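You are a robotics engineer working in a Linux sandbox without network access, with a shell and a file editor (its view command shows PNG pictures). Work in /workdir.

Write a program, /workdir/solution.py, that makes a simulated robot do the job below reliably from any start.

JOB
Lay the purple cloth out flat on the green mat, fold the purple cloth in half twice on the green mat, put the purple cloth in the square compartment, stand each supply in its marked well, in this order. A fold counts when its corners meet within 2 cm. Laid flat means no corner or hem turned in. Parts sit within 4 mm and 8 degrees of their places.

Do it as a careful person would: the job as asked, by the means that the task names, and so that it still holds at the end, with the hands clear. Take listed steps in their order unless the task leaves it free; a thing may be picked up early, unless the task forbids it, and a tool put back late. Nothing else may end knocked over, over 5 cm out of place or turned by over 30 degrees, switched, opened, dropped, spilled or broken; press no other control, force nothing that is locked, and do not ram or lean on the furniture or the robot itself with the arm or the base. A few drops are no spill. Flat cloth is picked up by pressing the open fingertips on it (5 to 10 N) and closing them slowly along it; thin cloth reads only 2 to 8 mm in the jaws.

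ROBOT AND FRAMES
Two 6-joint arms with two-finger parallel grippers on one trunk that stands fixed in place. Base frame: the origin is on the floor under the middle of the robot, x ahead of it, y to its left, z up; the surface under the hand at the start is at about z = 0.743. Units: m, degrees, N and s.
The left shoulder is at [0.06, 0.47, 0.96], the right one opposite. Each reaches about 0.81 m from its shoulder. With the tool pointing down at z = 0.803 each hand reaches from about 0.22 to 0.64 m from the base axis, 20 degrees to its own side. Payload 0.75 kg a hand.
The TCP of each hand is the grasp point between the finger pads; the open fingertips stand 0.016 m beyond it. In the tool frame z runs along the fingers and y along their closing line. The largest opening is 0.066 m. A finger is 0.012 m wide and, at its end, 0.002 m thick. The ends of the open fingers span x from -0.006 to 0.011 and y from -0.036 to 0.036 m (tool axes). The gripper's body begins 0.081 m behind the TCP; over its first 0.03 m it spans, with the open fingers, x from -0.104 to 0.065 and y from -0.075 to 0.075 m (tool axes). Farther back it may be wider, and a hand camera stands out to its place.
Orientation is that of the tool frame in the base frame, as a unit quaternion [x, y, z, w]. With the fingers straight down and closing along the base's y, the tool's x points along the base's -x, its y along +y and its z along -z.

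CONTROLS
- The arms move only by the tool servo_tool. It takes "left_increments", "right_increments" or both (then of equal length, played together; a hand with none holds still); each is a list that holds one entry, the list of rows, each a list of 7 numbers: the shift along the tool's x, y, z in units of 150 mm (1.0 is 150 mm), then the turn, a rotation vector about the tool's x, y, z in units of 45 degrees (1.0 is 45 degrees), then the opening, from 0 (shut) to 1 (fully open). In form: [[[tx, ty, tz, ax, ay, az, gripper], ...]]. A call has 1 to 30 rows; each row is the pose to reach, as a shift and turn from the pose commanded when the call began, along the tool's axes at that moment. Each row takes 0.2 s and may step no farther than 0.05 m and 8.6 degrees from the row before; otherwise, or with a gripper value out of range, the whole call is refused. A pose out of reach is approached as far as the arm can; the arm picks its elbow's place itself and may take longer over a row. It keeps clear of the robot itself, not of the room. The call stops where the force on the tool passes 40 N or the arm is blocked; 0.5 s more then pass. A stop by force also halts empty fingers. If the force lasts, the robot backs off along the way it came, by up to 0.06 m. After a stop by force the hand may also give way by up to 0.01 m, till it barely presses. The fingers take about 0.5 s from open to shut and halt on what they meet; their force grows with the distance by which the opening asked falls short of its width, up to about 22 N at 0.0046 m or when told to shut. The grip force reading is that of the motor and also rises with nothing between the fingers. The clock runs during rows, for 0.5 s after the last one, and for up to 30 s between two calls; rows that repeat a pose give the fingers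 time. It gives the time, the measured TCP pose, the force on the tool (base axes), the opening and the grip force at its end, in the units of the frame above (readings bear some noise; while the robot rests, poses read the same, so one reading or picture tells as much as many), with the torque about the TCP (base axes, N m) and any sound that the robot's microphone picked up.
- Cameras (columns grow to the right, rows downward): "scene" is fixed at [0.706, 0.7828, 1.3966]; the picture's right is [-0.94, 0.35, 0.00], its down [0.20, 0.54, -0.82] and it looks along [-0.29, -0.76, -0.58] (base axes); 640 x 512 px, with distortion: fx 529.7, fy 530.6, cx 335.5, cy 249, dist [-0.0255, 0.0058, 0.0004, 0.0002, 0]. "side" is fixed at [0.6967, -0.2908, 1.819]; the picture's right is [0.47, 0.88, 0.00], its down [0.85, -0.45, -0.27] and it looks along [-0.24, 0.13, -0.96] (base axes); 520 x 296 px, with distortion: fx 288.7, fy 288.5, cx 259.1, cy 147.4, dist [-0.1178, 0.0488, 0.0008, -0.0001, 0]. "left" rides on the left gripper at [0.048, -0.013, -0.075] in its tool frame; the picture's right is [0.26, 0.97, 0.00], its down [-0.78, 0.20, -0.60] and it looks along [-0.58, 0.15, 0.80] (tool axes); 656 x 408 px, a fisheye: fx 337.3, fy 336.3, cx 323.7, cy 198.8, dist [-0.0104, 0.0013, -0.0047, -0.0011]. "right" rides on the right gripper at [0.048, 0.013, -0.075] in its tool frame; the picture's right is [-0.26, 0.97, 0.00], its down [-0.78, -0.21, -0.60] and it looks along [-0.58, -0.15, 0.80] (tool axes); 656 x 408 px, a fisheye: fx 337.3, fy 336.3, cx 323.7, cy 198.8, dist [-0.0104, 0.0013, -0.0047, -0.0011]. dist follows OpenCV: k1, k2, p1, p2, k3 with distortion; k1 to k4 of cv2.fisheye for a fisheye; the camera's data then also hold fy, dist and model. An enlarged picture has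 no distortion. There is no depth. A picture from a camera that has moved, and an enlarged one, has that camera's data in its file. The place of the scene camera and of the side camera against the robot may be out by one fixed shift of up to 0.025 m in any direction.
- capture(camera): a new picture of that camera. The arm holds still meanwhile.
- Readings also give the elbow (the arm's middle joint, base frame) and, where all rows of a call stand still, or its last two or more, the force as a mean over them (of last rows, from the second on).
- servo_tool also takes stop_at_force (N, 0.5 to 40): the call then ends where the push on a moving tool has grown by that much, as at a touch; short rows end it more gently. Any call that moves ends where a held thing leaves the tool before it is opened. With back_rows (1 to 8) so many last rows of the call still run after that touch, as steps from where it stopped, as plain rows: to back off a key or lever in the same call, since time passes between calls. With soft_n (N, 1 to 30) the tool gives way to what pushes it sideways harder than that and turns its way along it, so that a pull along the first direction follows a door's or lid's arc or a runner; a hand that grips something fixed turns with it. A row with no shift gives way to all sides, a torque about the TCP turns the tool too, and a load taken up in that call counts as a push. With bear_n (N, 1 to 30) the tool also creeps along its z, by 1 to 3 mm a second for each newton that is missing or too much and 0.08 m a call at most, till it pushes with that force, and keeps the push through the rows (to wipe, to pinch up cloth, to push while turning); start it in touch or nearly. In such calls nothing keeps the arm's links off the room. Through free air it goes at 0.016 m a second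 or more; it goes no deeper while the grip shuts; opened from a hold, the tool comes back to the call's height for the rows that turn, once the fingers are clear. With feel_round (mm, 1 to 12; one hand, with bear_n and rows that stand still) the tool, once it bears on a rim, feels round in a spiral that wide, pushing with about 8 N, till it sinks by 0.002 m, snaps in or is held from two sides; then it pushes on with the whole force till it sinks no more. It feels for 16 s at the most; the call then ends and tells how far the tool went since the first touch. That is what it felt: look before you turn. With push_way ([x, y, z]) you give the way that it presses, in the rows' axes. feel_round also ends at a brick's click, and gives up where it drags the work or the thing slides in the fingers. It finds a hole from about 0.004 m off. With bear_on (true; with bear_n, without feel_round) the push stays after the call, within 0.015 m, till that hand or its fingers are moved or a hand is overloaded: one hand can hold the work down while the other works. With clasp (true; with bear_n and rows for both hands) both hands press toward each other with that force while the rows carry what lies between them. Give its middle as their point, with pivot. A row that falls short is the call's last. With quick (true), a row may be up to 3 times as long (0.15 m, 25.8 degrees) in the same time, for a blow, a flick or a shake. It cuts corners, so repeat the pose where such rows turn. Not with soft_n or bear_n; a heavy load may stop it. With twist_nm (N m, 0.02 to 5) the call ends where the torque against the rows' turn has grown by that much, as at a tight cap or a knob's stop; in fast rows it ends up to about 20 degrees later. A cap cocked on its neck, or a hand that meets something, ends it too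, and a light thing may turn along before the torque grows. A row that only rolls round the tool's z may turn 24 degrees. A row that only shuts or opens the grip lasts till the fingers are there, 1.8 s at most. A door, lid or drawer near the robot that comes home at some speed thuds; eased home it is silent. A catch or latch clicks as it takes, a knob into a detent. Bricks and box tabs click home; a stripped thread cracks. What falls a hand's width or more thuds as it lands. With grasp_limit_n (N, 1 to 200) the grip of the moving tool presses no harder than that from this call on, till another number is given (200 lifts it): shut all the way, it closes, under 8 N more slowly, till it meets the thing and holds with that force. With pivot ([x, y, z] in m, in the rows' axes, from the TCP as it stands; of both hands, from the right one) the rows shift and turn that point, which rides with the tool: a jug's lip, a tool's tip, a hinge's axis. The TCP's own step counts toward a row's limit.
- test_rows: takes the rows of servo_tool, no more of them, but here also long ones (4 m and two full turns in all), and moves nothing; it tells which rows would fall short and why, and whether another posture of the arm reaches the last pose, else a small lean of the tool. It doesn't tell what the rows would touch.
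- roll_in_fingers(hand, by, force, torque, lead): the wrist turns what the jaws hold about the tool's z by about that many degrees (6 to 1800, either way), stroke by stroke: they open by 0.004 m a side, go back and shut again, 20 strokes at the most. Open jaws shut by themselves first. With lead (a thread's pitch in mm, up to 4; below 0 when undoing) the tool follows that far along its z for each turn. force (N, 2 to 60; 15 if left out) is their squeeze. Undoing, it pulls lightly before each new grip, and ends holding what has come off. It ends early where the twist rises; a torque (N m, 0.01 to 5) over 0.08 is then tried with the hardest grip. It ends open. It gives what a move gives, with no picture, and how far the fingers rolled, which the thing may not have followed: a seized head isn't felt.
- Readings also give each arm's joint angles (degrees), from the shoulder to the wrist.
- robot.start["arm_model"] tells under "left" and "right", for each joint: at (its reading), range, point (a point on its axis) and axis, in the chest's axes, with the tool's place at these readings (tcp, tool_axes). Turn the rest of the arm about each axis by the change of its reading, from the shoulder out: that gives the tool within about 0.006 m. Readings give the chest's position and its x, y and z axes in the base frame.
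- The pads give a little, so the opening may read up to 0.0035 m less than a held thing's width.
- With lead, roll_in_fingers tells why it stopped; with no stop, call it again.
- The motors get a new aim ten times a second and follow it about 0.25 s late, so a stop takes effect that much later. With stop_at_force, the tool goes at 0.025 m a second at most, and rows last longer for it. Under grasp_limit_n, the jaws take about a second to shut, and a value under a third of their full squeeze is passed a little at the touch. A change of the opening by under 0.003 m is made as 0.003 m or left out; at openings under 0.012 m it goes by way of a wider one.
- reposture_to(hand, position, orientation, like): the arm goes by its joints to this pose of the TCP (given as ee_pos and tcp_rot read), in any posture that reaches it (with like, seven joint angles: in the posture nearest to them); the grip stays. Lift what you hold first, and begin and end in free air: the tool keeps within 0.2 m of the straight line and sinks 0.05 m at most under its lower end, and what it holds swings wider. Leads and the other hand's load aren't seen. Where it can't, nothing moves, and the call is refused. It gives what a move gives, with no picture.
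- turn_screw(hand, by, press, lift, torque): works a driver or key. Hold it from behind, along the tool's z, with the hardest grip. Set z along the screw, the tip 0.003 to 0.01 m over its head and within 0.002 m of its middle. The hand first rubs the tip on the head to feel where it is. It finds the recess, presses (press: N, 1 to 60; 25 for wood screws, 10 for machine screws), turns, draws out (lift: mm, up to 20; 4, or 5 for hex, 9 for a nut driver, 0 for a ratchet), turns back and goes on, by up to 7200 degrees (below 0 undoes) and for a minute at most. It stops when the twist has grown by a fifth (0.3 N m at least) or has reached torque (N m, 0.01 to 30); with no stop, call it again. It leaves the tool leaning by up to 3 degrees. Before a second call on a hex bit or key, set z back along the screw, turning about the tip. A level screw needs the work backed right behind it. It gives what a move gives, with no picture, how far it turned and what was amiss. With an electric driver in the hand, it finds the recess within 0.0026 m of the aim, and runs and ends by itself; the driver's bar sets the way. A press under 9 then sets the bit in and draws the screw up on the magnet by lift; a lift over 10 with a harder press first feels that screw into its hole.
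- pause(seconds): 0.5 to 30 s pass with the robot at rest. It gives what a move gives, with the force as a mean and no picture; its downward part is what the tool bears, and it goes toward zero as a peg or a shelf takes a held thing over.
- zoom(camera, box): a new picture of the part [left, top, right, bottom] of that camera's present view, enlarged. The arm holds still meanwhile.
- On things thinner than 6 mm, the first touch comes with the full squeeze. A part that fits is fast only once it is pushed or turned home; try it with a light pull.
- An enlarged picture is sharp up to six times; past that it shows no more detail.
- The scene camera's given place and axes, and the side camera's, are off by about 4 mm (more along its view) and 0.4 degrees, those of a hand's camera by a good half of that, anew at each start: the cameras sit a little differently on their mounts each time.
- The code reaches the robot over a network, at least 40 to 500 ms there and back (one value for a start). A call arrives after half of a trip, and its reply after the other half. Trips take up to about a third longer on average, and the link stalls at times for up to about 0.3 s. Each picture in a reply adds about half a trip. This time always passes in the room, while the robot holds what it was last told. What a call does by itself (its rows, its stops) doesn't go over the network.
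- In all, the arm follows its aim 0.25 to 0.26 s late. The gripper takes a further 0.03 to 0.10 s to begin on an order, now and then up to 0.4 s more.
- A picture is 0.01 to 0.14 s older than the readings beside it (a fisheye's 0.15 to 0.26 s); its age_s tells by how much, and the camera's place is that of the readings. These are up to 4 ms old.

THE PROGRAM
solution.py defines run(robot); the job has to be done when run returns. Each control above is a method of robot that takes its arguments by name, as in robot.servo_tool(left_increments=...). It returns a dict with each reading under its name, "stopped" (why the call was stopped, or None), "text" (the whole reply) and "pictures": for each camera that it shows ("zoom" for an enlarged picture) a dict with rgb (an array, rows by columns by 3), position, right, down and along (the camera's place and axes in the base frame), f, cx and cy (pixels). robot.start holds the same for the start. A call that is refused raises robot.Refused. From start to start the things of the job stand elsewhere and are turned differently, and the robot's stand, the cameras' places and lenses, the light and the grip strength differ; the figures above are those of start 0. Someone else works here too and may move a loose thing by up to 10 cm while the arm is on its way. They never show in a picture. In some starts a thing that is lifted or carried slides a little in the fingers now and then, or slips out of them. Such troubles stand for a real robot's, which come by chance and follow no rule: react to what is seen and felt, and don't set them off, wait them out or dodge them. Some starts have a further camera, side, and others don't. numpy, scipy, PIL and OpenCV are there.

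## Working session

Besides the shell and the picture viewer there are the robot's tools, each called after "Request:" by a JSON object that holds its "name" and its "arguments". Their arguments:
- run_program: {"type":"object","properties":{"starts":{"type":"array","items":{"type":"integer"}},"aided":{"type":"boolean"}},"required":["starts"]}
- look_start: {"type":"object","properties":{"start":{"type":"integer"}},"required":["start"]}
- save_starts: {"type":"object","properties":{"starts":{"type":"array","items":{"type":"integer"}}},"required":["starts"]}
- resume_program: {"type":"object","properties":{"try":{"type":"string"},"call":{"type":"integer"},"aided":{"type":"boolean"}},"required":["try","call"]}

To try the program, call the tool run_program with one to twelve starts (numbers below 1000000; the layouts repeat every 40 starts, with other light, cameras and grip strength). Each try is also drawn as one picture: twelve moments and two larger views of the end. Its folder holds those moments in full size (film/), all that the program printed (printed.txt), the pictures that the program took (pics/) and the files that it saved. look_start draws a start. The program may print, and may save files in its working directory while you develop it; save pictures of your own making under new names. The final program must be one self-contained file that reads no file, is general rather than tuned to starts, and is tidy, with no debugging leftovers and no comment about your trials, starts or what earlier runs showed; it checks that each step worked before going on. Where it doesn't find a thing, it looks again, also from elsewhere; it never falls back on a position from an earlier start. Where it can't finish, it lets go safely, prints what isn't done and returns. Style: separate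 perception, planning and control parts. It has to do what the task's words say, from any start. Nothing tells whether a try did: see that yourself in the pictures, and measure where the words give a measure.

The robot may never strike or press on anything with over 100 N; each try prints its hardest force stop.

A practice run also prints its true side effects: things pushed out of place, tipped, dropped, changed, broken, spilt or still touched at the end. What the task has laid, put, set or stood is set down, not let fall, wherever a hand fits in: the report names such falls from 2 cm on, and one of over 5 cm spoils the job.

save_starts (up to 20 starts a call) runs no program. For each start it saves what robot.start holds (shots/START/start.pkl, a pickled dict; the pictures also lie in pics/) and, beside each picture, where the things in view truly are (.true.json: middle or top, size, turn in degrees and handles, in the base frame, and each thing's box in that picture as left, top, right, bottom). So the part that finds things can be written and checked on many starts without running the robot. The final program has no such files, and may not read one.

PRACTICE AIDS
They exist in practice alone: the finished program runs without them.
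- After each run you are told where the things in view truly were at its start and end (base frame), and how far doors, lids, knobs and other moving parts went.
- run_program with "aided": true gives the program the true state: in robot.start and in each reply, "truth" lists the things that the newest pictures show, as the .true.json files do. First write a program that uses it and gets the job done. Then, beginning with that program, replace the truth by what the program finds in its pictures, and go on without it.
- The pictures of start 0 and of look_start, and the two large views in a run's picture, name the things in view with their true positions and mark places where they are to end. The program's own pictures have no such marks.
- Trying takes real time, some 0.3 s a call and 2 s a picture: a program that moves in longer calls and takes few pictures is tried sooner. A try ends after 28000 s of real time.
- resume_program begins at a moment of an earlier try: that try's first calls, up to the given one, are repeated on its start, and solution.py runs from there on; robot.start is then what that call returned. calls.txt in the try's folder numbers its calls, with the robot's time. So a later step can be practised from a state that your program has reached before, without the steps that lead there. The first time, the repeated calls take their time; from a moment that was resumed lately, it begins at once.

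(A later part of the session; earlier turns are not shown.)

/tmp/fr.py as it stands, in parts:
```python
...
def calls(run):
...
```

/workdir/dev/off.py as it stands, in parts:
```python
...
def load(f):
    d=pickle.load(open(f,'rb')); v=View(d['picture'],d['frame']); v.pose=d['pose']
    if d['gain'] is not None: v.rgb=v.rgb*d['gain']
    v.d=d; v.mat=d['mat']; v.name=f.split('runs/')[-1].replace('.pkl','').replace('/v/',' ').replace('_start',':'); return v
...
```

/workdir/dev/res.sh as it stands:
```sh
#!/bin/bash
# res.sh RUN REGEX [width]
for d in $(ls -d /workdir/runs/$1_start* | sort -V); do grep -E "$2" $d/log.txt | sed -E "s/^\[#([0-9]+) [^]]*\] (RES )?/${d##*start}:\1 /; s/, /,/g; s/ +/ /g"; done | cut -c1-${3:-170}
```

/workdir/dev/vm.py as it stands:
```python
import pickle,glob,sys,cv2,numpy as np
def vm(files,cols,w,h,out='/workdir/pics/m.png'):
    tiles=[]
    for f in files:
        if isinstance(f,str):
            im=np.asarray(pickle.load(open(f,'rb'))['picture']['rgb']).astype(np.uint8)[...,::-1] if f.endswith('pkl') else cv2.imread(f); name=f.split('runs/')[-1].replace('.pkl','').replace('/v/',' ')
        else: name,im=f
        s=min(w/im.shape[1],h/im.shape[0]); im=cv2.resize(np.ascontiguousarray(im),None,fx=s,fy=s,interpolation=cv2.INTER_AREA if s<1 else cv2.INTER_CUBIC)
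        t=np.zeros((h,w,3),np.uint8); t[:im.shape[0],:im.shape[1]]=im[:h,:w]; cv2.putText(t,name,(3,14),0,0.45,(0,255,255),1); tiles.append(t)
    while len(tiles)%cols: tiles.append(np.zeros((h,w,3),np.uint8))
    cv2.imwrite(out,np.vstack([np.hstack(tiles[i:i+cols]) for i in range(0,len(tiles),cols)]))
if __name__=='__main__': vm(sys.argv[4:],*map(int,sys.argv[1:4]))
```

```bash
cd /workdir/dev; cat src/30_cloth_view.py; cat src/40_arm.py
```

```text
# ======================================================================================
# Perception: the cloth
# ======================================================================================

CLOTH_SIDE = 0.33
OUTLINE_STEP = 0.002


def cloth_masks(view):
    """Where a picture shows the cloth, and where a dark part of the robot hides the table."""
    red, blue, bright = view.tints()
    purple = morph((blue > 0.28) & (red > -0.05) & (red < blue + 0.1), cv2.MORPH_OPEN, 1)
    petal = (bright > 95) & (blue > -0.08) & (red > -0.15) & (red < 0.45)
    leaf = (red < 0.02) & (blue < red - 0.25)
    grain = (view.eye[2] - MAT_Z) / view.focal[0]
    cloth = purple | (petal & (ndimage.distance_transform_edt(~purple) * grain < 0.010))
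    cloth = morph(cloth | (leaf & morph(cloth, cv2.MORPH_CLOSE, min(0.008 / grain, 20))), cv2.MORPH_CLOSE, 2)
    red, blue, bright = view.tints(1.5)
    dark = ~cloth & (red > -0.15) & (bright < np.where(blue > -0.22, 110, 55))
    return cloth, morph(morph(dark, cv2.MORPH_OPEN, 3), cv2.MORPH_DILATE, 4)


def evenly_spaced(loop, step):
    closed = np.vstack([loop, loop[:1]])
    run = np.append(0.0, np.cumsum(length(np.diff(closed, axis=0))))
    marks = np.arange(0.0, run[-1], step)
    return np.column_stack([np.interp(marks, run, closed[:, k]) for k in (0, 1)])


class Silhouette:
    """The cloth's shape from above, each part taken from the steepest view that shows it."""

    def __init__(self, views, centre, half, z):
        self.grid = Grid(centre, half, 0.001)
        points = at_height(self.grid.xy, z)
        vote, petals, total = np.zeros((3, *points.shape[:2]))
        for view in views:
            cloth, hidden = cloth_masks(view)
            says = view.from_above(np.where(hidden, 0.0, 2.0 * cloth - 1), points) * unit(view.eye - points)[..., 2] ** 6
            vote, total = vote + says, total + np.abs(says)
            petals += view.from_above(view.rgb[..., 1] > 0.7 * view.rgb[..., 2], points) * says.clip(0.0)
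        self.petals = petals / (total + 1e-9)
        loops = outlines(morph(morph(vote > 0, cv2.MORPH_CLOSE, 4), cv2.MORPH_OPEN, 1))
        self.mask = np.zeros(vote.shape, np.uint8)
        cv2.fillPoly(self.mask, [loop.astype(np.int32) for loop in loops[:1]], 1)
        self.area = self.mask.sum() * self.grid.step ** 2
        self.found = self.area > 0.002
        if self.found:
            self.centre = self.grid.xy[self.mask > 0].mean(0)
            loop = ndimage.gaussian_filter1d(self.grid.place(loops[0][::-1]), 1.0, axis=0, mode="wrap")
            self.outline = evenly_spaced(loop, OUTLINE_STEP)
            self.depths = (ndimage.distance_transform_edt(self.mask)
                           - ndimage.distance_transform_edt(1 - self.mask)) * self.grid.step

    def depth(self, xy):
        """How far inside the outline the points lie."""
        return sample(self.depths, self.grid.cell(np.atleast_2d(xy)))

    def entry(self, xy, inward):
        """Where a line through the point enters the cloth."""
        line = xy + np.arange(-0.04, 0.16, 0.001)[:, None] * inward
        return line[(self.depth(line) > 0).argmax()]

    def along(self, index, distance=0.0):
        """The outline's point at that distance anticlockwise from the given one."""
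        return self.outline[(index + int(round(distance / OUTLINE_STEP))) % len(self.outline)]

    def angles(self, scale):
        """The inner angle at each point of the outline, in degrees."""
        every = np.arange(len(self.outline))
        ahead, behind = (self.along(every, d) - self.outline for d in (scale, -scale))
        return np.degrees(np.arctan2((across(ahead) * behind).sum(1), (ahead * behind).sum(1))) % 360

    def tips(self):
        """Indices of the outline's pointed places."""
        angles = (self.angles(0.016) + self.angles(0.036)) / 2
        return np.flatnonzero((angles == ndimage.minimum_filter1d(angles, 21, mode="wrap")) & (angles < 150))

    def stretch(self, first, last):
        """The outline from one index anticlockwise to another."""
        return self.along(first + np.arange((last - first) % len(self.outline) + 1))

    def quadrangle(self):
        """The corners of four straight edges fitted to the outline: near left, near right, far right, far left."""
        corners = cv2.boxPoints(cv2.minAreaRect((self.outline * 1000).astype(np.float32))).astype(float) / 1000
        for _ in range(2):
            inward = across(unit(np.roll(corners, -1, 0) - corners))
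            nearest = ((self.outline[:, None] - corners) * inward).sum(-1).argmin(1)
            if np.bincount(nearest, minlength=4).min() < 8:
                break
            lines = np.array([cv2.fitLine(self.outline[nearest == k] * 1000, cv2.DIST_HUBER, 1.0, 0.01, 0.001)[:, 0]
                              for k in range(4)], float)
            normals = across(lines[:, :2])
            if np.abs((normals * inward).sum(1)).min() < 0.95:
                break
            offsets = (normals * lines[:, 2:]).sum(1) / 1000
            corners = np.array([np.linalg.solve(normals[[k - 1, k]], offsets[[k - 1, k]]) for k in range(4)])
        return np.roll(corners, -int(unit(np.roll(corners, -1, 0) - corners)[:, 1].argmin()), 0)

    def sides(self):
        corners = self.quadrangle()
        return length(np.roll(corners, -1, 0) - corners)

    def faults(self):
        """For each corner of the quadrangle and each edge after it: how far the outline strays from it."""
        corners = self.quadrangle()
        edges = [np.abs(self.depth(np.linspace(corners[k], corners[(k + 1) % 4], 40)[4:-4])).max() for k in range(4)]
        return length(self.outline[:, None] - corners).min(0), np.array(edges)

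    def tip_widths(self):
        """How wide the outline is just behind its farthest point toward each corner of the quadrangle."""
        corners, widths = self.quadrangle(), []
        for outward in unit(corners - corners.mean(0)):
            reach = self.outline @ outward
            widths.append(np.ptp(self.outline[reach > reach.max() - 0.005] @ across(outward)))
        return np.array(widths)

    def print_from(self, corner, way, low, high):
        """The cloth's print in a square from low to high, along `way` from a corner and to the left of it."""
        steps = np.arange(low, high, self.grid.step)
        places = corner + steps[None, :, None] * way + steps[:, None, None] * across(way)
        return sample(blur(self.petals, 1.5), self.grid.cell(places))

    def top_corner(self, flat):
        """Find the flat cloth's near right corner, which folding brings to the top, by the print round it.

        Gives the quadrangle from the open corner on, that corner's place, and how well the print matches.
        """
        corners, known = self.quadrangle(), flat.quadrangle()
        whole, part = (flat.print_from(known[1], unit(known[2] - known[1]), 0.004, size) for size in (0.125, 0.075))

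        def match(patch, k, skew):
            way = heading(bearing(corners[(k + 1) % 4] - corners[k]) + skew)[:2]
            seen = self.print_from(corners[k], way, -0.008, 0.045 + len(patch) * self.grid.step)
            _, score, _, cell = cv2.minMaxLoc(cv2.matchTemplate(seen, patch, cv2.TM_CCOEFF_NORMED))
            return score, k, corners[k] + (np.array(cell) * self.grid.step - 0.012) @ [way, across(way)]

        first = max(itertools.product(range(4), (-8, -4, 0, 4, 8)), key=lambda guess: match(whole, *guess)[0])[0]
        score, _, place = max((match(part, first, skew) for skew in range(-14, 15, 2)), key=lambda found: found[0])
        return np.roll(corners, -first, 0), place, score

    def agrees_with(self, view, point, reach=0.07):
        """Whether a hand's picture shows the cloth round the point where this silhouette has it."""
        places = Grid(point, reach, 0.003).xy.reshape(-1, 2)
        pixels = view.project(at_height(places, point[2] + 0.003))
        cloth, hidden = (sample(mask, pixels) > 0.5 for mask in cloth_masks(view))
        depth = self.depth(places)
        telling = view.shows(pixels) & ~hidden & (np.abs(depth) > 0.012)
        return (cloth != (depth > 0))[telling].sum() <= 0.2 * telling.sum()


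def edge_offset(view, point, inward, reach=0.03):
    """How far from the point, along `inward`, a hand's picture has the cloth's edge; or None."""
    cloth, hidden = cloth_masks(view)
    steps, found = np.arange(-reach, reach, 0.0005), []
    for aside in np.linspace(-0.006, 0.006, 5):
        pixels = view.project(point + aside * np.cross(inward, UP) + steps[:, None] * inward)
        first = (sample(cloth, pixels, 0.0) > 0.5).argmax()
        if first > 3 and sample(hidden, pixels[first - 3:first], 1.0).max() < 0.5:
            found.append(steps[first])
    return np.median(found) if found else None
# ======================================================================================
# Planning: the arms' kinematics and reach
# ======================================================================================

FULL_OPENING = 0.066
LOWEST_ELBOW = math.radians(12.5)
MOST_ROLL = 155.0
PLATFORM_FRONT = 0.17
PLATFORM_ROOM = 0.022
HAND_ROOM = 0.015

# Spheres that cover the gripper: the centre from the fingertips in tool axes, and the radius.
HAND_SPHERES = np.array([[0.0, 0.0, -0.035, 0.028], [0.0, 0.035, -0.075, 0.025], [0.0, -0.035, -0.075, 0.025],
                         [0.0, 0.05, -0.125, 0.035], [0.0, -0.05, -0.125, 0.035], [-0.08, 0.0, -0.125, 0.035],
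                         [0.04, 0.0, -0.11, 0.03], [0.0, 0.0, -0.165, 0.045], [0.0, 0.0, -0.215, 0.04]])


class Arm:
    """One arm's geometry, and a learnt model of how its true pose differs from its readings."""

    def __init__(self, model, chest):
        points = carry(chest, np.array(model["point"]))
        self.shoulder = points[1]
        self.upper = length(points[3] - points[1])
        self.fore = length(points[5] - points[3])
        self.hand = length(carry(chest, np.array(model["tcp"])) - points[5])
        self.reach = self.upper + self.fore - 0.014
        self.tip = pose(TIP)
        self.information = np.eye(18)
        self.error = np.zeros(18)

    def jacobian(self, tool):
        """The tool's twist per radian of each joint, in the elbow-up posture."""
        wrist = tool[:3, 3] - self.hand * tool[:3, 2]
        out = wrist - self.shoulder
        span = min(length(out), self.upper + self.fore - 0.004)
        hinge = unit(np.cross(UP, out))
        rise = math.acos((span ** 2 + self.upper ** 2 - self.fore ** 2) / (2 * span * self.upper))
        elbow = self.shoulder + turn(-hinge * rise) @ unit(out) * self.upper
        forearm = unit(wrist - elbow)
        axes = np.array([UP, hinge, hinge, forearm, unit(np.cross(forearm, tool[:3, 2])), tool[:3, 2]])
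        pivots = np.array([self.shoulder, self.shoulder, elbow, wrist, wrist, wrist])
        return np.vstack([np.cross(axes, tool[:3, 3] - pivots).T, axes.T])

    def error_basis(self, tool):
        """Twists from one standard deviation of each joint offset, tool offset and base offset."""
        zero, one, axes = np.zeros((3, 3)), np.eye(3), tool[:3, :3]
        lever = np.cross(one, tool[:3, 3] - self.shoulder).T
        return np.hstack([self.jacobian(tool) * [0.01, 0.01, 0.015, 0.04, 0.03, 0.04],
                          np.vstack([axes, zero]) * 0.005, np.vstack([zero, axes]) * 0.01,
                          np.vstack([one, zero]) * 0.02, np.vstack([lever, one]) * 0.015])

    def correction(self, reading):
        return nudge(self.error_basis(reading) @ self.error, reading[:3, 3])

    def certainty(self, reading):
        basis = self.error_basis(reading)
        spread = basis @ np.linalg.solve(self.information, basis.T)
        return np.linalg.inv(spread + np.linalg.inv(twist_prior(0.001, 0.2)))

    def learn(self, reading, twist, information):
        """Take in a sighting that found the corrected pose still off by `twist`."""
        basis = self.error_basis(reading)
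        total = twist_between(reading, nudge(twist, reading[:3, 3]) @ self.correction(reading) @ reading)
        noise = np.linalg.inv(information + twist_prior(0.1, 20)) + np.linalg.inv(twist_prior(0.00025, 0.06))
        weighted = basis.T @ np.linalg.inv(noise)
        self.information += weighted @ basis
        self.error += np.linalg.solve(self.information, weighted @ (total - basis @ self.error))

    def tips_at(self, reading):
        return self.correction(reading) @ reading @ self.tip

    def reading_for(self, tips):
        tool = tips @ np.linalg.inv(self.tip)
        reading = tool
        for _ in range(3):
            reading = np.linalg.inv(self.correction(reading)) @ tool
        return reading

    def azimuth(self, point):
        return bearing(np.asarray(point)[:2] - self.shoulder[:2])

    def wrist(self, tips):
        """Where the joint readings have the wrist at this fingertip pose."""
        return carry(self.reading_for(tips), [0.0, 0.0, -self.hand])

    def slack(self, wrists):
        """How much farther out the wrist could be, given the arm's length and the shoulder's range."""
        out = wrists - self.shoulder
        r, z = length(out[..., :2]), out[..., 2]
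        from_elbow = np.hypot(r - self.upper * math.cos(LOWEST_ELBOW), z - self.upper * math.sin(LOWEST_ELBOW))
        low = z < r * math.tan(LOWEST_ELBOW)
        return np.minimum(self.reach - np.hypot(r, z), np.where(low, self.fore - from_elbow, 1.0))

    def within_reach(self, tips, toward=None, most=80.0):
        """The pose with its tips swung toward a bearing just as far as the reach demands; or None."""
        point, wrist = tips[:3, 3], self.wrist(tips)
        if self.slack(wrist) >= -0.002:
            return tips
        hinge = np.cross(heading(self.azimuth(point) if toward is None else toward), UP)
        swings = turn(np.radians(np.arange(0.0, most + 0.1, 0.5))[:, None] * hinge)
        backs = swings @ tips[:3, 2] * -(self.hand + TIP[2])
        best = 0
        for _ in range(2):
            best = np.minimum(self.slack(wrist + backs - backs[best]), 0.0).argmax()
            found = pose(point, swings[best] @ tips[:3, :3])
            wrist = self.wrist(found)
        return found if self.slack(wrist) >= -0.002 else None

    def reaching(self, point, yaw=None, least_tilt=0.0):
        """A fingertip pose in free air, at the point or else as near to it as the arm gets."""
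        outward = self.azimuth(point)
        axes = tool_axes(outward if yaw is None else yaw, least_tilt, outward)
        most = np.interp(point[2] - MAT_Z, [0.0, 0.12], [42.0, 68.0]) - least_tilt
        for short in np.arange(0.0, 0.5, 0.005):
            found = self.within_reach(pose(point - short * heading(outward), axes), most=max(most, 0.0))
            if found is not None:
                return self.off_platform(found)
        raise Setback("a place is out of reach")

    def level_pose(self, point, yaw, least_tilt=0.0):
        """A pose with both fingertips at the point's height that the arm reaches, clear of its platform; or None."""
        outward = self.azimuth(point)
        tips = self.within_reach(pose(point, tool_axes(yaw, least_tilt)), outward + wrap(yaw - outward, 180.0),
                                 43.0 - least_tilt)
        if tips is None or abs(wrap(yaw - outward)) > MOST_ROLL:
            return None
        tips = self.off_platform(tips, 180.0 + wrap(yaw, 180.0))
        return tips if self.room_from_platform(tips) > PLATFORM_ROOM else None

    def manages(self, tips):
        """Whether the arm can take this very pose."""
        outward, (yaw, lean) = self.azimuth(tips[:3, 3]), yaw_and_lean(tips[:3, :3])
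        return (self.slack(self.wrist(tips)) >= -0.002 and abs(wrap(yaw - outward)) < MOST_ROLL and length(lean) < 50
                and lean @ heading(outward) > -25 and self.room_from_platform(tips) > PLATFORM_ROOM)

    def straight_way(self, start, end, count):
        """Poses on the straight way between two, within reach and with the wrist rolling within its range."""
        ends = []
        for t in (start, end):
            yaw, lean = yaw_and_lean(t[:3, :3])
            outward = self.azimuth(t[:3, 3])
            ends.append(np.array([*t[:3, 3], outward + wrap(yaw - outward), *lean[:2]]))
        way = [pose(v[:3], tool_axes(v[3], length(v[4:]), bearing(v[4:]))) for v in np.linspace(*ends, count + 1)[1:]]
        reached = [self.within_reach(t, most=30.0) for t in way[:-1]]
        return [t if r is None else r for t, r in zip(way, reached)] + [end]

    def spheres(self, tips):
        """Spheres that cover the gripper and the forearm."""
        wrist = carry(tips, HAND_SPHERES[-1, :3])
        back = unit(0.3 * UP - heading(self.azimuth(wrist)))
        centres = np.vstack([carry(tips, HAND_SPHERES[:, :3]), wrist + np.outer([0.06, 0.12, 0.18, 0.24], back)])
        return centres, np.append(HAND_SPHERES[:, 3], [0.04] * 4)

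    def room_from_platform(self, tips):
        """The gripper's distance from the platform that carries the arms."""
        beyond = carry(self.reading_for(tips) @ self.tip, HAND_SPHERES[:, :3]) - self.shoulder - [0.11, 0.0, -0.125]
        return (length(np.maximum(beyond[:, ::2], 0.0)) - HAND_SPHERES[:, 3]).min()

    def off_platform(self, tips, toward=180.0):
        """The pose with its tips swung toward a bearing just as far as the platform demands."""
        poses = (swung(tips, toward, tilt) for tilt in range(0, 31, 2))
        return next((t for t in poses if self.room_from_platform(t) > PLATFORM_ROOM), tips)


def room_between(arms, poses):
    (a, a_radii), (b, b_radii) = (arms[h].spheres(poses[h]) for h in HANDS)
    return (length(a[:, None] - b) - a_radii[:, None] - b_radii).min()
```

```bash
cd /workdir/dev; ls ../runs | awk -F_ '{print $1}' | uniq -c | tail -22; for r in 038 039; do echo == $r; ./res.sh $r "pinch 2|hanging|folded|released" 170; done | head -120
```

```text
      1 026
      8 027
      4 028
     12 029
      1 030
      1 031
     12 032
     12 033
     12 034
     12 035
     12 036
      4 037
     12 038
     12 039
      1 040
      1 041
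      1 042
      1 043
      1 044
     12 045
      1 046
      1 047
== 038
245:161 hanging [2.4,2.4] [[-14,-169,-157],[13,-162,-152],[20,165,-151],[-2,164,-152]]
245:163 hanging [2.4,2.4] [[-17,-168,-153],[25,-163,-148],[29,162,-151],[-1,165,-150]]
245:172 released [[-7,-4,5,1],[-2,-9,14,3]]
245:187 pinch 2 15.0 [3.2,3.8] [[-136,94],[-150,78],[143,89],[133,87]]
245:189 hanging [3.2,3.8] [[-24,88,-148],[-7,65,-156],[-3,77,-157],[39,76,-139]]
245:191 hanging [2.8,3.8] [[-16,99,-142],[5,75,-150],[-3,87,-153],[24,86,-140]]
245:200 released 40 [[-7,11,12],[-14,-7,1],[-4,3,4],[26,-7,1]]
 folded = fold_twice(rig,lay_flat(rig,bench),bench.mat,slack)
248:168 hanging [2.7,2.7] [[-1,-162,-150],[15,-169,-150],[16,158,-156],[2,165,-157]]
248:170 hanging [2.7,2.7] [[-23,-158,-151],[-2,-165,-155],[0,161,-153],[-21,170,-151]]
248:179 released [[1,10,5,1],[0,4,3,1]]
248:195 pinch 2 10.0 [2.7,3.8] [[-146,75],[-161,71],[152,81],[152,83]]
248:219 pinch 2 12.0 [10.2,2.9] [[-137,80],[-152,77],[149,76],[149,75]]
248:238 pinch 2 14.0 [3.9,3.2] [[-138,73],[-153,70],[143,81],[146,79]]
248:240 hanging [3.6,3.2] [[-25,57,-144],[-9,46,-165],[-4,39,-168],[27,52,-157]]
248:242 hanging [3.6,3.2] [[-30,70,-138],[-27,57,-160],[-23,55,-165],[7,67,-154]]
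248:249 released 23 [[11,4,5],[-8,-5,5],[-10,-6,3],[6,6,2]]
 return stow_cloth(rig,folded,bench,slack)
250:205 hanging [2.2,2.2] [[7,-167,-152],[11,-169,-151],[14,162,-154],[-24,166,-149]]
250:207 hanging [2.2,2.2] [[3,-164,-154],[6,-166,-156],[12,165,-152],[-3,171,-147]]
250:216 released [[-4,5,1,1],[4,6,15,1]]
250:231 pinch 2 10.0 [3.7,2.2] [[-141,87],[-152,82],[149,84],[149,80]]
250:251 pinch 2 12.0 [7.3,3.3] [[-128,86],[-139,82],[134,86],[134,81]]
 folded = fold_twice(rig,lay_flat(rig,bench),bench.mat,slack)
251:139 hanging [2.5,2.6] [[-16,-167,-150],[1,-172,-154],[21,157,-154],[1,162,-156]]
251:141 hanging [2.5,2.6] [[-35,-166,-147],[-11,-172,-156],[6,156,-156],[-9,161,-154]]
251:148 released [[1,6,10,1],[-1,0,4,1]]
251:166 pinch 2 15.0 [3.4,2.9] [[-146,85],[-152,86],[145,83],[142,85]]
251:190 pinch 2 17.0 [4.5,4.1] [[-139,82],[-146,83],[143,85],[130,90]]
251:192 hanging [4.4,3.9] [[-23,88,-143],[-10,85,-159],[2,75,-158],[8,91,-146]]
251:194 hanging [4.2,4.0] [[-41,95,-138],[-28,88,-158],[-25,78,-160],[-21,95,-142]]
251:201 released 27 [[8,8,10],[-8,-1,2],[-9,-12,1],[8,6,1]]
 folded = fold_twice(rig,lay_flat(rig,bench),bench.mat,slack)
252:157 hanging [2.8,2.3] [[-6,-172,-152],[-5,-162,-152],[11,166,-156],[-18,158,-155]]
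252:159 hanging [2.8,2.3] [[-4,-172,-152],[0,-161,-156],[13,169,-153],[-1,163,-153]]
252:166 released [[-1,-5,2,1],[-1,-10,18,1]]
252:180 pinch 2 10.0 [3.7,3.7] [[-157,79],[-162,74],[150,88],[141,90]]
252:182 hanging [3.5,3.7] [[-12,93,-147],[-19,75,-162],[-1,97,-144],[14,93,-139]]
252:184 hanging [3.2,3.7] [[5,100,-142],[-1,78,-163],[13,94,-151],[34,87,-142]]
252:193 released 32 [[1,5,7],[-14,-16,13],[5,6,6],[9,5,3]]
 folded = fold_twice(rig,lay_flat(rig,bench),bench.mat,slack)
253:268 hanging [2.8,2.2] [[-13,-173,-150],[-5,-161,-148],[14,163,-156],[-1,160,-158]]
253:270 hanging [2.8,2.2] [[-34,-169,-151],[-18,-157,-152],[-5,167,-154],[-15,163,-153]]
253:281 released [[-2,-6,8,5],[-3,-6,3,4]]
253:296 pinch 2 15.0 [2.5,3.6] [[-157,79],[-158,72],[158,80],[146,85]]
253:317 pinch 2 17.0 [9.5,4.8] [[-152,79],[-145,79],[150,79],[136,83]]
253:336 pinch 2 19.0 [10.1,2.2] [[-153,70],[-146,71],[146,80],[133,84]]
 folded = fold_twice(rig,lay_flat(rig,bench),bench.mat,slack)
254:126 hanging [2.3,2.7] [[-8,-165,-155],[-4,-173,-154],[-7,160,-153],[-15,168,-153]]
254:128 hanging [2.3,2.7] [[8,-166,-155],[11,-171,-158],[9,165,-154],[3,171,-153]]
254:137 released [[-1,6,10,9],[-1,4,5,1]]
254:148 pinch 2 10.0 [2.7,3.1] [[-152,76],[-162,72],[155,83],[151,87]]
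254:165 pinch 2 12.0 [2.7,3.1] [[-153,76],[-160,73],[158,70],[152,76]]
254:185 pinch 2 14.0 [3.5,2.7] [[-149,80],[-154,81],[149,82],[128,95]]
254:205 pinch 2 16.0 [9.0,9.0] [[-150,76],[-154,77],[147,82],[132,91]]
254:298 hanging [2.3,2.7] [[-12,-166,-153],[7,-165,-153],[8,166,-154],[3,166,-155]]
254:300 hanging [2.3,2.7] [[6,-165,-154],[25,-162,-154],[15,168,-154],[9,168,-151]]
 folded = fold_twice(rig,lay_flat(rig,bench),bench.mat,slack)
255:179 hanging [2.7,2.7] [[-14,-170,-155],[1,-164,-157],[-8,168,-150],[-10,165,-151]]
255:181 hanging [2.7,2.7] [[1,-170,-155],[12,-164,-157],[0,167,-153],[-5,165,-153]]
255:188 released [[2,-3,10,1],[-1,-5,8,7]]
255:202 pinch 2 15.0 [3.1,3.3] [[-142,90],[-155,80],[143,92],[138,93]]
255:223 pinch 2 17.0 [4.3,4.1] [[-133,84],[-146,76],[133,84],[122,87]]
255:225 hanging [4.0,3.9] [[-32,95,-121],[-20,89,-132],[12,91,-130],[24,99,-110]]
255:227 hanging [3.9,3.7] [[-21,86,-134],[-1,77,-145],[12,82,-140],[20,91,-122]]
255:234 released 36 [[-5,-1,10],[-12,-8,6],[-4,-1,1],[20,10,1]]
 return stow_cloth(rig,folded,bench,slack)
256:98 hanging [2.3,2.3] [[-11,-160,-162],[16,-159,-162],[26,165,-143],[-16,174,-146]]
256:100 hanging [2.3,2.0] [[-4,-163,-157],[26,-160,-158],[24,163,-148],[0,174,-148]]
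256:109 released [[-1,2,3,1],[-2,5,6,1]]
256:124 pinch 2 10.0 [2.6,3.3] [[-155,80],[-166,74],[154,84],[146,94]]
256:144 pinch 2 12.0 [2.6,6.9] [[-156,78],[-164,74],[151,74],[147,82]]
256:164 pinch 2 14.0 [4.0,2.6] [[-150,83],[-153,84],[149,76],[134,88]]
256:185 pinch 2 16.0 [4.0,4.0] [[-142,82],[-143,83],[134,81],[119,92]]
256:187 hanging [4.0,4.0] [[-21,83,-144],[-6,84,-145],[-6,77,-144],[10,91,-127]]
256:189 hanging [4.0,3.0] [[2,91,-137],[6,95,-137],[6,86,-139],[14,96,-124]]
256:198 released 29 [[-7,0,5],[-4,5,1],[-6,-10,1],[19,5,1]]
256:258 SETBACK the cloth does not lie folded in the compartment ['stow_cloth']
 folded = fold_twice(rig,lay_flat(rig,bench),bench.mat,slack)
257:107 hanging [2.6,2.3] [[-7,-166,-151],[15,-166,-152],[6,166,-155],[-2,169,-155]]
257:109 hanging [2.6,2.0] [[0,-164,-151],[18,-164,-155],[6,169,-155],[-1,172,-152]]
257:118 released [[-1,6,3,1],[1,3,4,1]]
257:133 pinch 2 15.0 [3.6,3.3] [[-151,80],[-155,81],[150,88],[152,88]]
257:135 hanging [3.6,3.3] [[-23,89,-145],[15,85,-156],[16,88,-153],[19,89,-152]]
257:137 hanging [3.0,3.3] [[3,99,-139],[13,94,-153],[14,98,-149],[16,97,-149]]
257:146 released 10 [[4,1,4],[-6,-2,3],[0,1,3],[3,1,1]]
 folded = fold_twice(rig,lay_flat(rig,bench),bench.mat,slack)
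258:284 hanging [2.4,2.2] [[7,-164,-151],[9,-171,-153],[11,164,-153],[-5,168,-154]]
258:286 hanging [2.4,2.2] [[12,-163,-149],[17,-169,-153],[15,163,-152],[1,168,-152]]
258:293 released [[-2,6,1,1],[2,1,6,1]]
 folded = fold_twice(rig,lay_flat(rig,bench),bench.mat,slack)
259:134 hanging [2.5,2.5] [[-21,-168,-154],[16,-163,-151],[16,168,-150],[1,165,-153]]
259:136 hanging [2.5,2.5] [[-12,-169,-154],[17,-163,-152],[20,168,-150],[-2,165,-152]]
259:147 released [[-1,-2,10,1],[0,-5,3,1]]
259:159 pinch 2 15.0 [3.7,3.3] [[-154,78],[-153,77],[150,89],[145,89]]
259:161 hanging [3.6,3.3] [[-31,86,-149],[13,71,-156],[12,78,-161],[21,82,-149]]
259:163 hanging [3.3,3.2] [[-9,86,-151],[6,70,-163],[6,68,-170],[12,76,-157]]
259:172 released 25 [[5,10,15],[-5,-2,1],[-8,-8,4],[8,-1,1]]
259:259 hanging [2.5,2.4] [[6,-168,-151],[7,-171,-152],[1,162,-155],[-5,167,-157]]
259:261 hanging [2.5,2.4] [[0,-165,-152],[12,-166,-157],[7,165,-152],[-6,171,-151]]
259:272 released [[-1,3,5,5],[-2,4,2,1]]
259:286 pinch 2 15.0 [3.4,3.2] [[-151,83],[-154,81],[149,85],[152,86]]
259:288 hanging [3.4,3.2] [[-19,81,-154],[-19,80,-156],[-12,78,-155],[16,88,-152]]
259:290 hanging [3.0,3.0] [[-3,99,-139],[1,94,-150],[12,94,-150],[15,101,-146]]
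 folded = fold_twice(rig,lay_flat(rig,bench),bench.mat,slack)
== 039
281:124 hanging [2.9,2.6] [[-16,-166,-151],[13,-169,-154],[1,160,-142],[-7,170,-153]]
281:133 released [[3,5,13,1],[-11,12,10,9]]
281:148 pinch 2 14.0 62 5.0 [8.6,3.7] [[-145,76],[-152,77],[134,69],[146,80]]
281:150 hanging [8.4,3.7] [[-28,63,-146],[2,55,-164],[10,39,-155],[14,59,-161]]
281:157 released 31 [[10,11,14],[-7,-2,1],[-5,-13,1],[3,3,1]]
 return stow_cloth(rig,folded,bench,slack)
282:122 hanging [2.3,2.7] [[-8,-164,-153],[2,-170,-156],[-4,163,-155],[-12,170,-154]]
282:131 released [[3,6,11,2],[0,3,7,1]]
282:143 pinch 2 14.0 54 0.0 [8.7,3.0] [[-147,76],[-155,78],[143,88],[147,88]]
282:145 hanging [8.7,3.0] [[-18,92,-138],[-8,94,-156],[6,85,-155],[15,85,-153]]
282:154 released 22 [[9,5,10],[-8,1,4],[-7,-8,1],[6,1,1]]
 return stow_cloth(rig,folded,bench,slack)
283:155 hanging [3.1,2.9] [[-18,-171,-149],[4,-159,-150],[-2,176,-136],[-28,159,-146]]
```

```bash
cd /workdir/runs; for r in 026 027 028 030 031 036 037 041 043 045 046 047; do for d in ${r}_*; do echo -n "$d $(tail -1 $d/log.txt | cut -c1-30) | "; done; echo; done; cd ../dev; for r in 040 041 042 043 044 046; do echo == $r; ./res.sh $r "." 150 | grep -v "edge\|tilts"; done | head -90
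```

```text
026_start9 [#81 259s r286] END | 
027_start0 [#232 374s r584] END | 027_start1 [#230 346s r527] END | 027_start12 [#226 316s r695] END | 027_start4 [#218 350s r540] END | 027_start5 [#223 362s r574] END | 027_start6 [#223 297s r491] END | 027_start7 [#226 308s r610] END | 027_start9 [#219 309s r478] END | 
028_start0 [#64 126s r123] END | 028_start4 [#64 133s r126] END | 028_start5 [#64 135s r125] END | 028_start9 [#64 126s r120] END | 
030_start10 [#44 180s r512] END | 
031_start13 [#38 184s r525] END | 
036_start200 [#350 540s r2003] END | 036_start201 [#315 563s r2003] END | 036_start202 [#365 513s r2003] END | 036_start203 [#349 562s r1728] END | 036_start204 [#349 550s r2001] END | 036_start205 [#353 532s r1518] END | 036_start206 [#362 562s r2040] END | 036_start207 [#154 291s r609] END | 036_start209 [#323 618s r2000] END | 036_start210 [#243 384s r1319] END | 036_start211 [#307 500s r2004] END | 036_start212 [#336 607s r2003] END | 
037_start241 [#54 51s r108] END | 037_start242 [#52 51s r114] END | 037_start243 [#55 48s r107] END | 037_start244 [#50 55s r111] END | 
041_start257 [#33 212s r163] END | 
043_start257 [#47 243s r355] END | 
045_start321 [#276 532s r1654] END | 045_start322 [#240 427s r1652] END | 045_start324 [#250 453s r1653] END | 045_start325 [#218 417s r1663] END | 045_start327 [#266 411s r1675] END | 045_start329 [#271 470s r1662] END | 045_start331 [#230 416s r1658] END | 045_start332 [#274 457s r1657] END | 045_start334 [#255 459s r1650] END | 045_start336 [#251 433s r1652] END | 045_start337 [#250 423s r1677] END | 045_start338 [#254 382s r1651] END | 
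046_start257 [#103 300s r524] END | 
047_start257 [#33 226s r191] END | 
== 040
257:0 RESUME /workdir/runs/038_start257/log.pkl
257:2 CHECKPOINT resumed
257:8 step [(16.6,-0.5),(9.8,-0.1)]
257:9 step [(12.0,-0.4),(16.2,0.1)]
257:10 step [(14.5,0.0),(13.5,0.1)]
257:11 step [(13.9,0.0),(13.3,0.1)]
257:12 step [(14.1,0.0),(17.8,-0.1)]
257:12 force {'l': [-1.2,-0.4,4.1],'r': [0.9,0.8,1.5]} [array([-2.8, 7.6,14.1]),array([-1.1,-1.3,17.8])] level [0.0,-0.1]
257:13 touch [46.2,46.2] d 136 z [4,1] T -1 [[-165,86,-1],[-170,86,-3],[168,82,-3],[171,81,0]]
257:15 shut [5.0,3.3] d 135 z [4,1] T 1 [[-149,86,-1],[-154,86,-3],[152,85,-3],[154,85,0]]
257:17 eased [4.3,3.3] d 135 z [4,2] T 1 [[-150,87,-2],[-155,87,-4],[152,84,-3],[153,84,0]]
257:19 up [2.3,3.3] d 124 z [176,176] T 0 [[-34,72,-144],[-38,34,-175],[33,28,-175],[13,81,-153]]
257:21 swung [2.3,3.3] d 127 z [177,175] T 5 [[2,80,-147],[29,14,-177],[78,-20,-175],[6,74,-156]]
257:25 released 111 [[6,43,4],[-47,-43,1],[31,-52,1],[9,53,1]]
257:26 CHECKPOINT F2
257:26 END
== 041
257:0 RESUME /workdir/runs/040_start257/log.pkl
257:2 CHECKPOINT resumed
257:8 step [(11.5,0.0),(14.8,-0.1)]
257:8 force {'l': [-0.6,0.7,0.7],'r': [1.3,1.7,0.8]} [array([-0.3,-0.9,11.5]),array([-2.4,-4.2,14.8])] level [2.9,-3.0]
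257:10 touch [(39.9,12,[4,1],[[3,5],[3,1]]),(40.3,15,[13,1],[[2,2],[3,1]])]
257:13 w22 [(22.1,11,[12,1],[[4,7],[2,1]]),(20.8,18,[20,1],[[10,4],[10,3]])]
257:16 w14 [(13.2,17,[17,1],[[12,14],[11,1]]),(14.5,24,[26,1],[[19,4],[24,13]])]
257:17 REPLY servo_tool ['stopped in row 2 (left hand): the held thing left the tool; the commanded pose is now the measured one']
257:20 w8 [(7.6,6,[21,1],[[17,14],[18,0]]),(7.3,5,[32,1],[[28,4],[33,13]])]
257:23 reopened [(40.3,2,[10,1],[[17,12],[18,1]]),(39.9,3,[17,1],[[15,8],[28,13]])]
257:24 REPLY servo_tool ['stopped in row 8 (left hand): the held thing left the tool; the commanded pose is now the measured one']
257:27 again [(7.9,4,[22,1],[[19,14],[23,0]]),(10.6,4,[31,1],[[25,10],[30,14]])]
257:30 shut [(2.3,0,[25,3],[[23,16],[21,1]]),(8.9,3,[34,2],[[28,10],[33,14]])]
257:33 lifted [(2.3,-1,[27,26],[[27,40],[9,2]]),(8.9,-2,[32,21],[[28,32],[31,30]])]
257:33 END
== 042
257:0 RESUME /workdir/runs/041_start257/log.pkl
257:2 CHECKPOINT resumed
257:8 step [(13.0,-0.5),(13.6,-0.2)]
257:9 step [(13.6,-0.5),(13.8,-0.2)]
257:10 step [(13.7,-0.4),(13.7,-0.2)]
257:11 step [(12.6,0.1),(14.7,-0.2)]
257:12 step [(16.0,0.3),(14.1,-0.2)]
257:12 force {'l': [-0.8,-1.7,5.8],'r': [-0.4,0.7,1.4]} [array([-1.2, 7.4,16. ]),array([-4. ,-5. ,14.1])] level [0.3,-0.2]
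257:13 REPLY servo_tool ['stopped in row 10 (left hand): the held thing left the tool; the commanded pose is now the measured one']
257:17 pinched [4.0,2.6] 0 [20,-4,9] [[3,-138,1],[8,-153,1],[-1,150,1],[-1,150,4]]
257:20 raised [4.0,2.6] -3 [19,-3,36] [[3,-133,1],[8,-149,1],[-4,143,1],[-3,144,4]]
257:23 out [43.9,2.6] 0 [-14,17,22] [[4,-132,1],[8,-148,1],[-3,142,1],[-3,143,4]]
257:26 in [43.9,2.6] 0 [18,13,33] [[4,-132,1],[8,-148,1],[-3,142,1],[-3,142,4]]
257:29 shut [4.0,2.6] 0 [17,-6,32] [[4,-132,1],[8,-147,1],[-3,141,1],[-2,142,4]]
257:32 up [4.0,2.6] -3 [16,-5,79] [[17,-112,1],[22,-127,1],[4,113,1],[4,114,5]]
257:32 END
== 043
257:0 RESUME /workdir/runs/042_start257/log.pkl
257:2 CHECKPOINT resumed
257:4 before [[2,-165,3],[3,-171,1],[3,168,1],[4,171,4]]
257:8 step [(20.1,-0.5),(16.3,0.1)]
257:9 step [(17.3,-0.5),(16.2,-0.1)]
257:10 step [(18.0,0.1),(15.6,-0.1)]
257:10 force {'l': [0.2,-1.1,5.5],'r': [1.8,1.6,1.6]} [array([-2.7, 8.7,18. ]),array([-7.1,-8.3,15.6])] level [0.1,-0.1]
257:11 REPLY servo_tool ['stopped in row 7 (left hand): the held thing left the tool; the commanded pose is now the measured one']
257:15 one [63.7,3.0] 0 [17,-3,8] [[12,-152,3],[12,-157,1],[1,154,1],[2,156,4]]
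257:18 step [(11.9,-0.4)]
257:19 step [(10.8,-0.3)]
257:20 step [(15.4,-0.1)]
257:20 force {'l': [0.7,-1.2,5.8]} [array([ 0.1, 4.8,15.4])] level [-0.1]
257:23 two [26.1,3.0] 15 [14,-3,6] [[11,-153,3],[11,-158,1],[-16,131,1],[-16,134,4]]
257:28 out [34.0,3.0] 1 [-17,-21,12] [[9,-152,3],[9,-157,1],[-15,133,1],[-14,136,4]]
257:31 in [34.0,3.0] 1 [10,-23,17] [[9,-152,3],[9,-157,1],[-15,133,1],[-14,136,4]]
257:34 shut [2.6,3.0] 0 [10,-3,5] [[-3,-140,3],[-3,-144,1],[-10,141,1],[-9,144,4]]
257:36 hang [2.0,3.0] d 147 z [177,188] T 5 [[-16,84,-140],[-48,-63,-187],[49,-53,-186],[15,78,-151]]
257:38 turned [1.7,2.6] d 144 z [174,178] T 5 [[1,87,-143],[35,-96,-178],[115,-75,-178],[-5,78,-153]]
257:40 laid [[36,210,1,7],[-48,168,1,1]]
257:46 released [[35,211,1,8],[-48,169,1,1]]
257:47 END
== 044
257:0 RESUME /workdir/runs/043_start257/log.pkl
257:2 CHECKPOINT resumed
257:10 step [(14.4,-0.2),(11.5,-0.1)]
257:11 step [(15.0,-0.3),(13.3,0.1)]
257:12 step [(10.8,-0.2),(18.2,-0.1)]
257:13 step [(13.7,0.0),(17.0,-0.1)]
257:13 force {'l': [-0.6,-0.4,4.2],'r': [1.1,1.6,1.3]} [array([-2. , 6.1,13.7]),array([-1.2,-1.4,17. ])] level [0.0,-0.1]
257:14 REPLY servo_tool ['stopped in row 10 (right hand): the held thing left the tool; the commanded pose is now the measured one']
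257:17 pinch 2 15.0 [4.0,3.3] [[-152,78],[-157,78],[150,89],[151,89]]
257:19 hanging [4.0,3.3] [[-23,84,-148],[11,80,-159],[12,83,-155],[14,84,-154]]
257:27 seen [7,1] 0.97 [172,175,167,166]
257:28 released 9 [[2,0,5],[-5,-1,3],[-1,1,3],[3,0,1]]
257:29 CHECKPOINT released
257:33 step [(7.8,-0.1),(10.3,0.0)]
257:33 force {'l': [0.0,1.0,0.4],'r': [0.4,-1.0,2.8]} [array([ 0.8,-0.8, 7.8]),array([-7.9,-6.5,10.3])] level [-0.1,0.0]
257:34 pinned 9 [[2,0,5],[-5,-1,3],[0,1,2],[4,0,1]]
```

```bash
cd /workdir/dev; cat > /tmp/x.py <<'E'
import pickle,glob,numpy as np,re,collections
for d in sorted(glob.glob('/workdir/runs/045_*')):
    E=pickle.load(open(d+'/log.pkl','rb')); t0=0; rows=0; calls=collections.Counter(); extra=collections.Counter(); prev='start'
    for n,name,kw,r in E[1:]:
        t=r.get('time',None)
        calls[name]+=1
        if t is None: prev=name; continue
        k=len((kw.get('left_increments') or kw.get('right_increments') or [[]])[0]); rows+=k
        extra[(prev[:4],name[:4])]+=t-t0-0.2*k-(0.5 if k else 0); t0=t; prev=name
    print(d[-3:],round(t0),'rows',rows,round(rows*.2),dict(calls),{k:round(v) for k,v in extra.items()})
E
python3 - < /tmp/x.py; ls /workdir/runs/047_start257; python3 vm.py 3 520 420 /workdir/runs/047_start257/d_*hump*.png /workdir/runs/047_start257/d_*_0.png
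```

```text
321 532 rows 1496 299 {'servo_tool': 202, 'capture': 30, 'zoom': 36, 'reposture_to': 8} {('star', 'serv'): 0, ('zoom', 'serv'): 33, ('capt', 'serv'): 24, ('serv', 'serv'): 66, ('serv', 'repo'): 5, ('repo', 'repo'): 3, ('repo', 'serv'): 0}
322 427 rows 1235 247 {'servo_tool': 157, 'capture': 31, 'zoom': 43, 'reposture_to': 9} {('star', 'serv'): 0, ('zoom', 'serv'): 29, ('capt', 'serv'): 23, ('serv', 'serv'): 42, ('serv', 'repo'): 6, ('repo', 'repo'): 3}
324 453 rows 1328 266 {'servo_tool': 176, 'capture': 31, 'zoom': 34, 'reposture_to': 9} {('star', 'serv'): 0, ('zoom', 'serv'): 24, ('capt', 'serv'): 20, ('serv', 'serv'): 46, ('serv', 'repo'): 6, ('repo', 'repo'): 3, ('repo', 'serv'): 0}
325 417 rows 1151 230 {'servo_tool': 134, 'capture': 33, 'zoom': 47, 'reposture_to': 4} {('star', 'serv'): 0, ('zoom', 'serv'): 43, ('capt', 'serv'): 29, ('serv', 'serv'): 43, ('serv', 'repo'): 2, ('repo', 'repo'): 2}
327 411 rows 1323 265 {'servo_tool': 182, 'capture': 32, 'zoom': 45, 'reposture_to': 7} {('star', 'serv'): 0, ('zoom', 'serv'): 16, ('capt', 'serv'): 10, ('serv', 'serv'): 23, ('serv', 'repo'): 4, ('repo', 'repo'): 2, ('repo', 'serv'): 0}
329 470 rows 1325 265 {'servo_tool': 192, 'capture': 29, 'zoom': 44, 'reposture_to': 6} {('star', 'serv'): 0, ('zoom', 'serv'): 29, ('capt', 'serv'): 19, ('serv', 'serv'): 54, ('serv', 'repo'): 3, ('repo', 'repo'): 3}
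331 416 rows 1145 229 {'servo_tool': 152, 'capture': 31, 'zoom': 41, 'reposture_to': 6} {('star', 'serv'): 0, ('zoom', 'serv'): 30, ('capt', 'serv'): 25, ('serv', 'serv'): 49, ('serv', 'repo'): 3, ('repo', 'repo'): 3}
332 457 rows 1469 294 {'servo_tool': 194, 'capture': 31, 'zoom': 41, 'reposture_to': 8} {('star', 'serv'): 0, ('zoom', 'serv'): 17, ('capt', 'serv'): 11, ('serv', 'serv'): 32, ('serv', 'repo'): 3, ('repo', 'repo'): 3}
334 459 rows 1260 252 {'servo_tool': 177, 'capture': 30, 'zoom': 41, 'reposture_to': 7} {('star', 'serv'): 0, ('zoom', 'serv'): 31, ('capt', 'serv'): 22, ('serv', 'serv'): 58, ('serv', 'repo'): 4, ('repo', 'repo'): 3}
336 433 rows 1385 277 {'servo_tool': 178, 'capture': 30, 'zoom': 36, 'reposture_to': 7} {('star', 'serv'): 0, ('zoom', 'serv'): 17, ('capt', 'serv'): 13, ('serv', 'serv'): 31, ('serv', 'repo'): 4, ('repo', 'repo'): 2}
337 423 rows 1271 254 {'servo_tool': 171, 'capture': 31, 'zoom': 43, 'reposture_to': 5} {('star', 'serv'): 0, ('zoom', 'serv'): 22, ('capt', 'serv'): 18, ('serv', 'serv'): 38, ('serv', 'repo'): 3, ('repo', 'repo'): 2}
338 382 rows 1226 245 {'servo_tool': 163, 'capture': 34, 'zoom': 48, 'reposture_to': 9} {('star', 'serv'): 0, ('zoom', 'serv'): 15, ('capt', 'serv'): 11, ('serv', 'serv'): 22, ('serv', 'repo'): 5, ('repo', 'repo'): 2, ('repo', 'serv'): 0}
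calls.txt
ck_resumed.pkl
d_012_humped.png
d_015_hump.png
d_019_0.png
d_024_a.png
d_027_c.png
d_031_e.png
d_033_hang.png
film
film.png
log.pkl
log.txt
pics
printed.txt
solution.py
v
```

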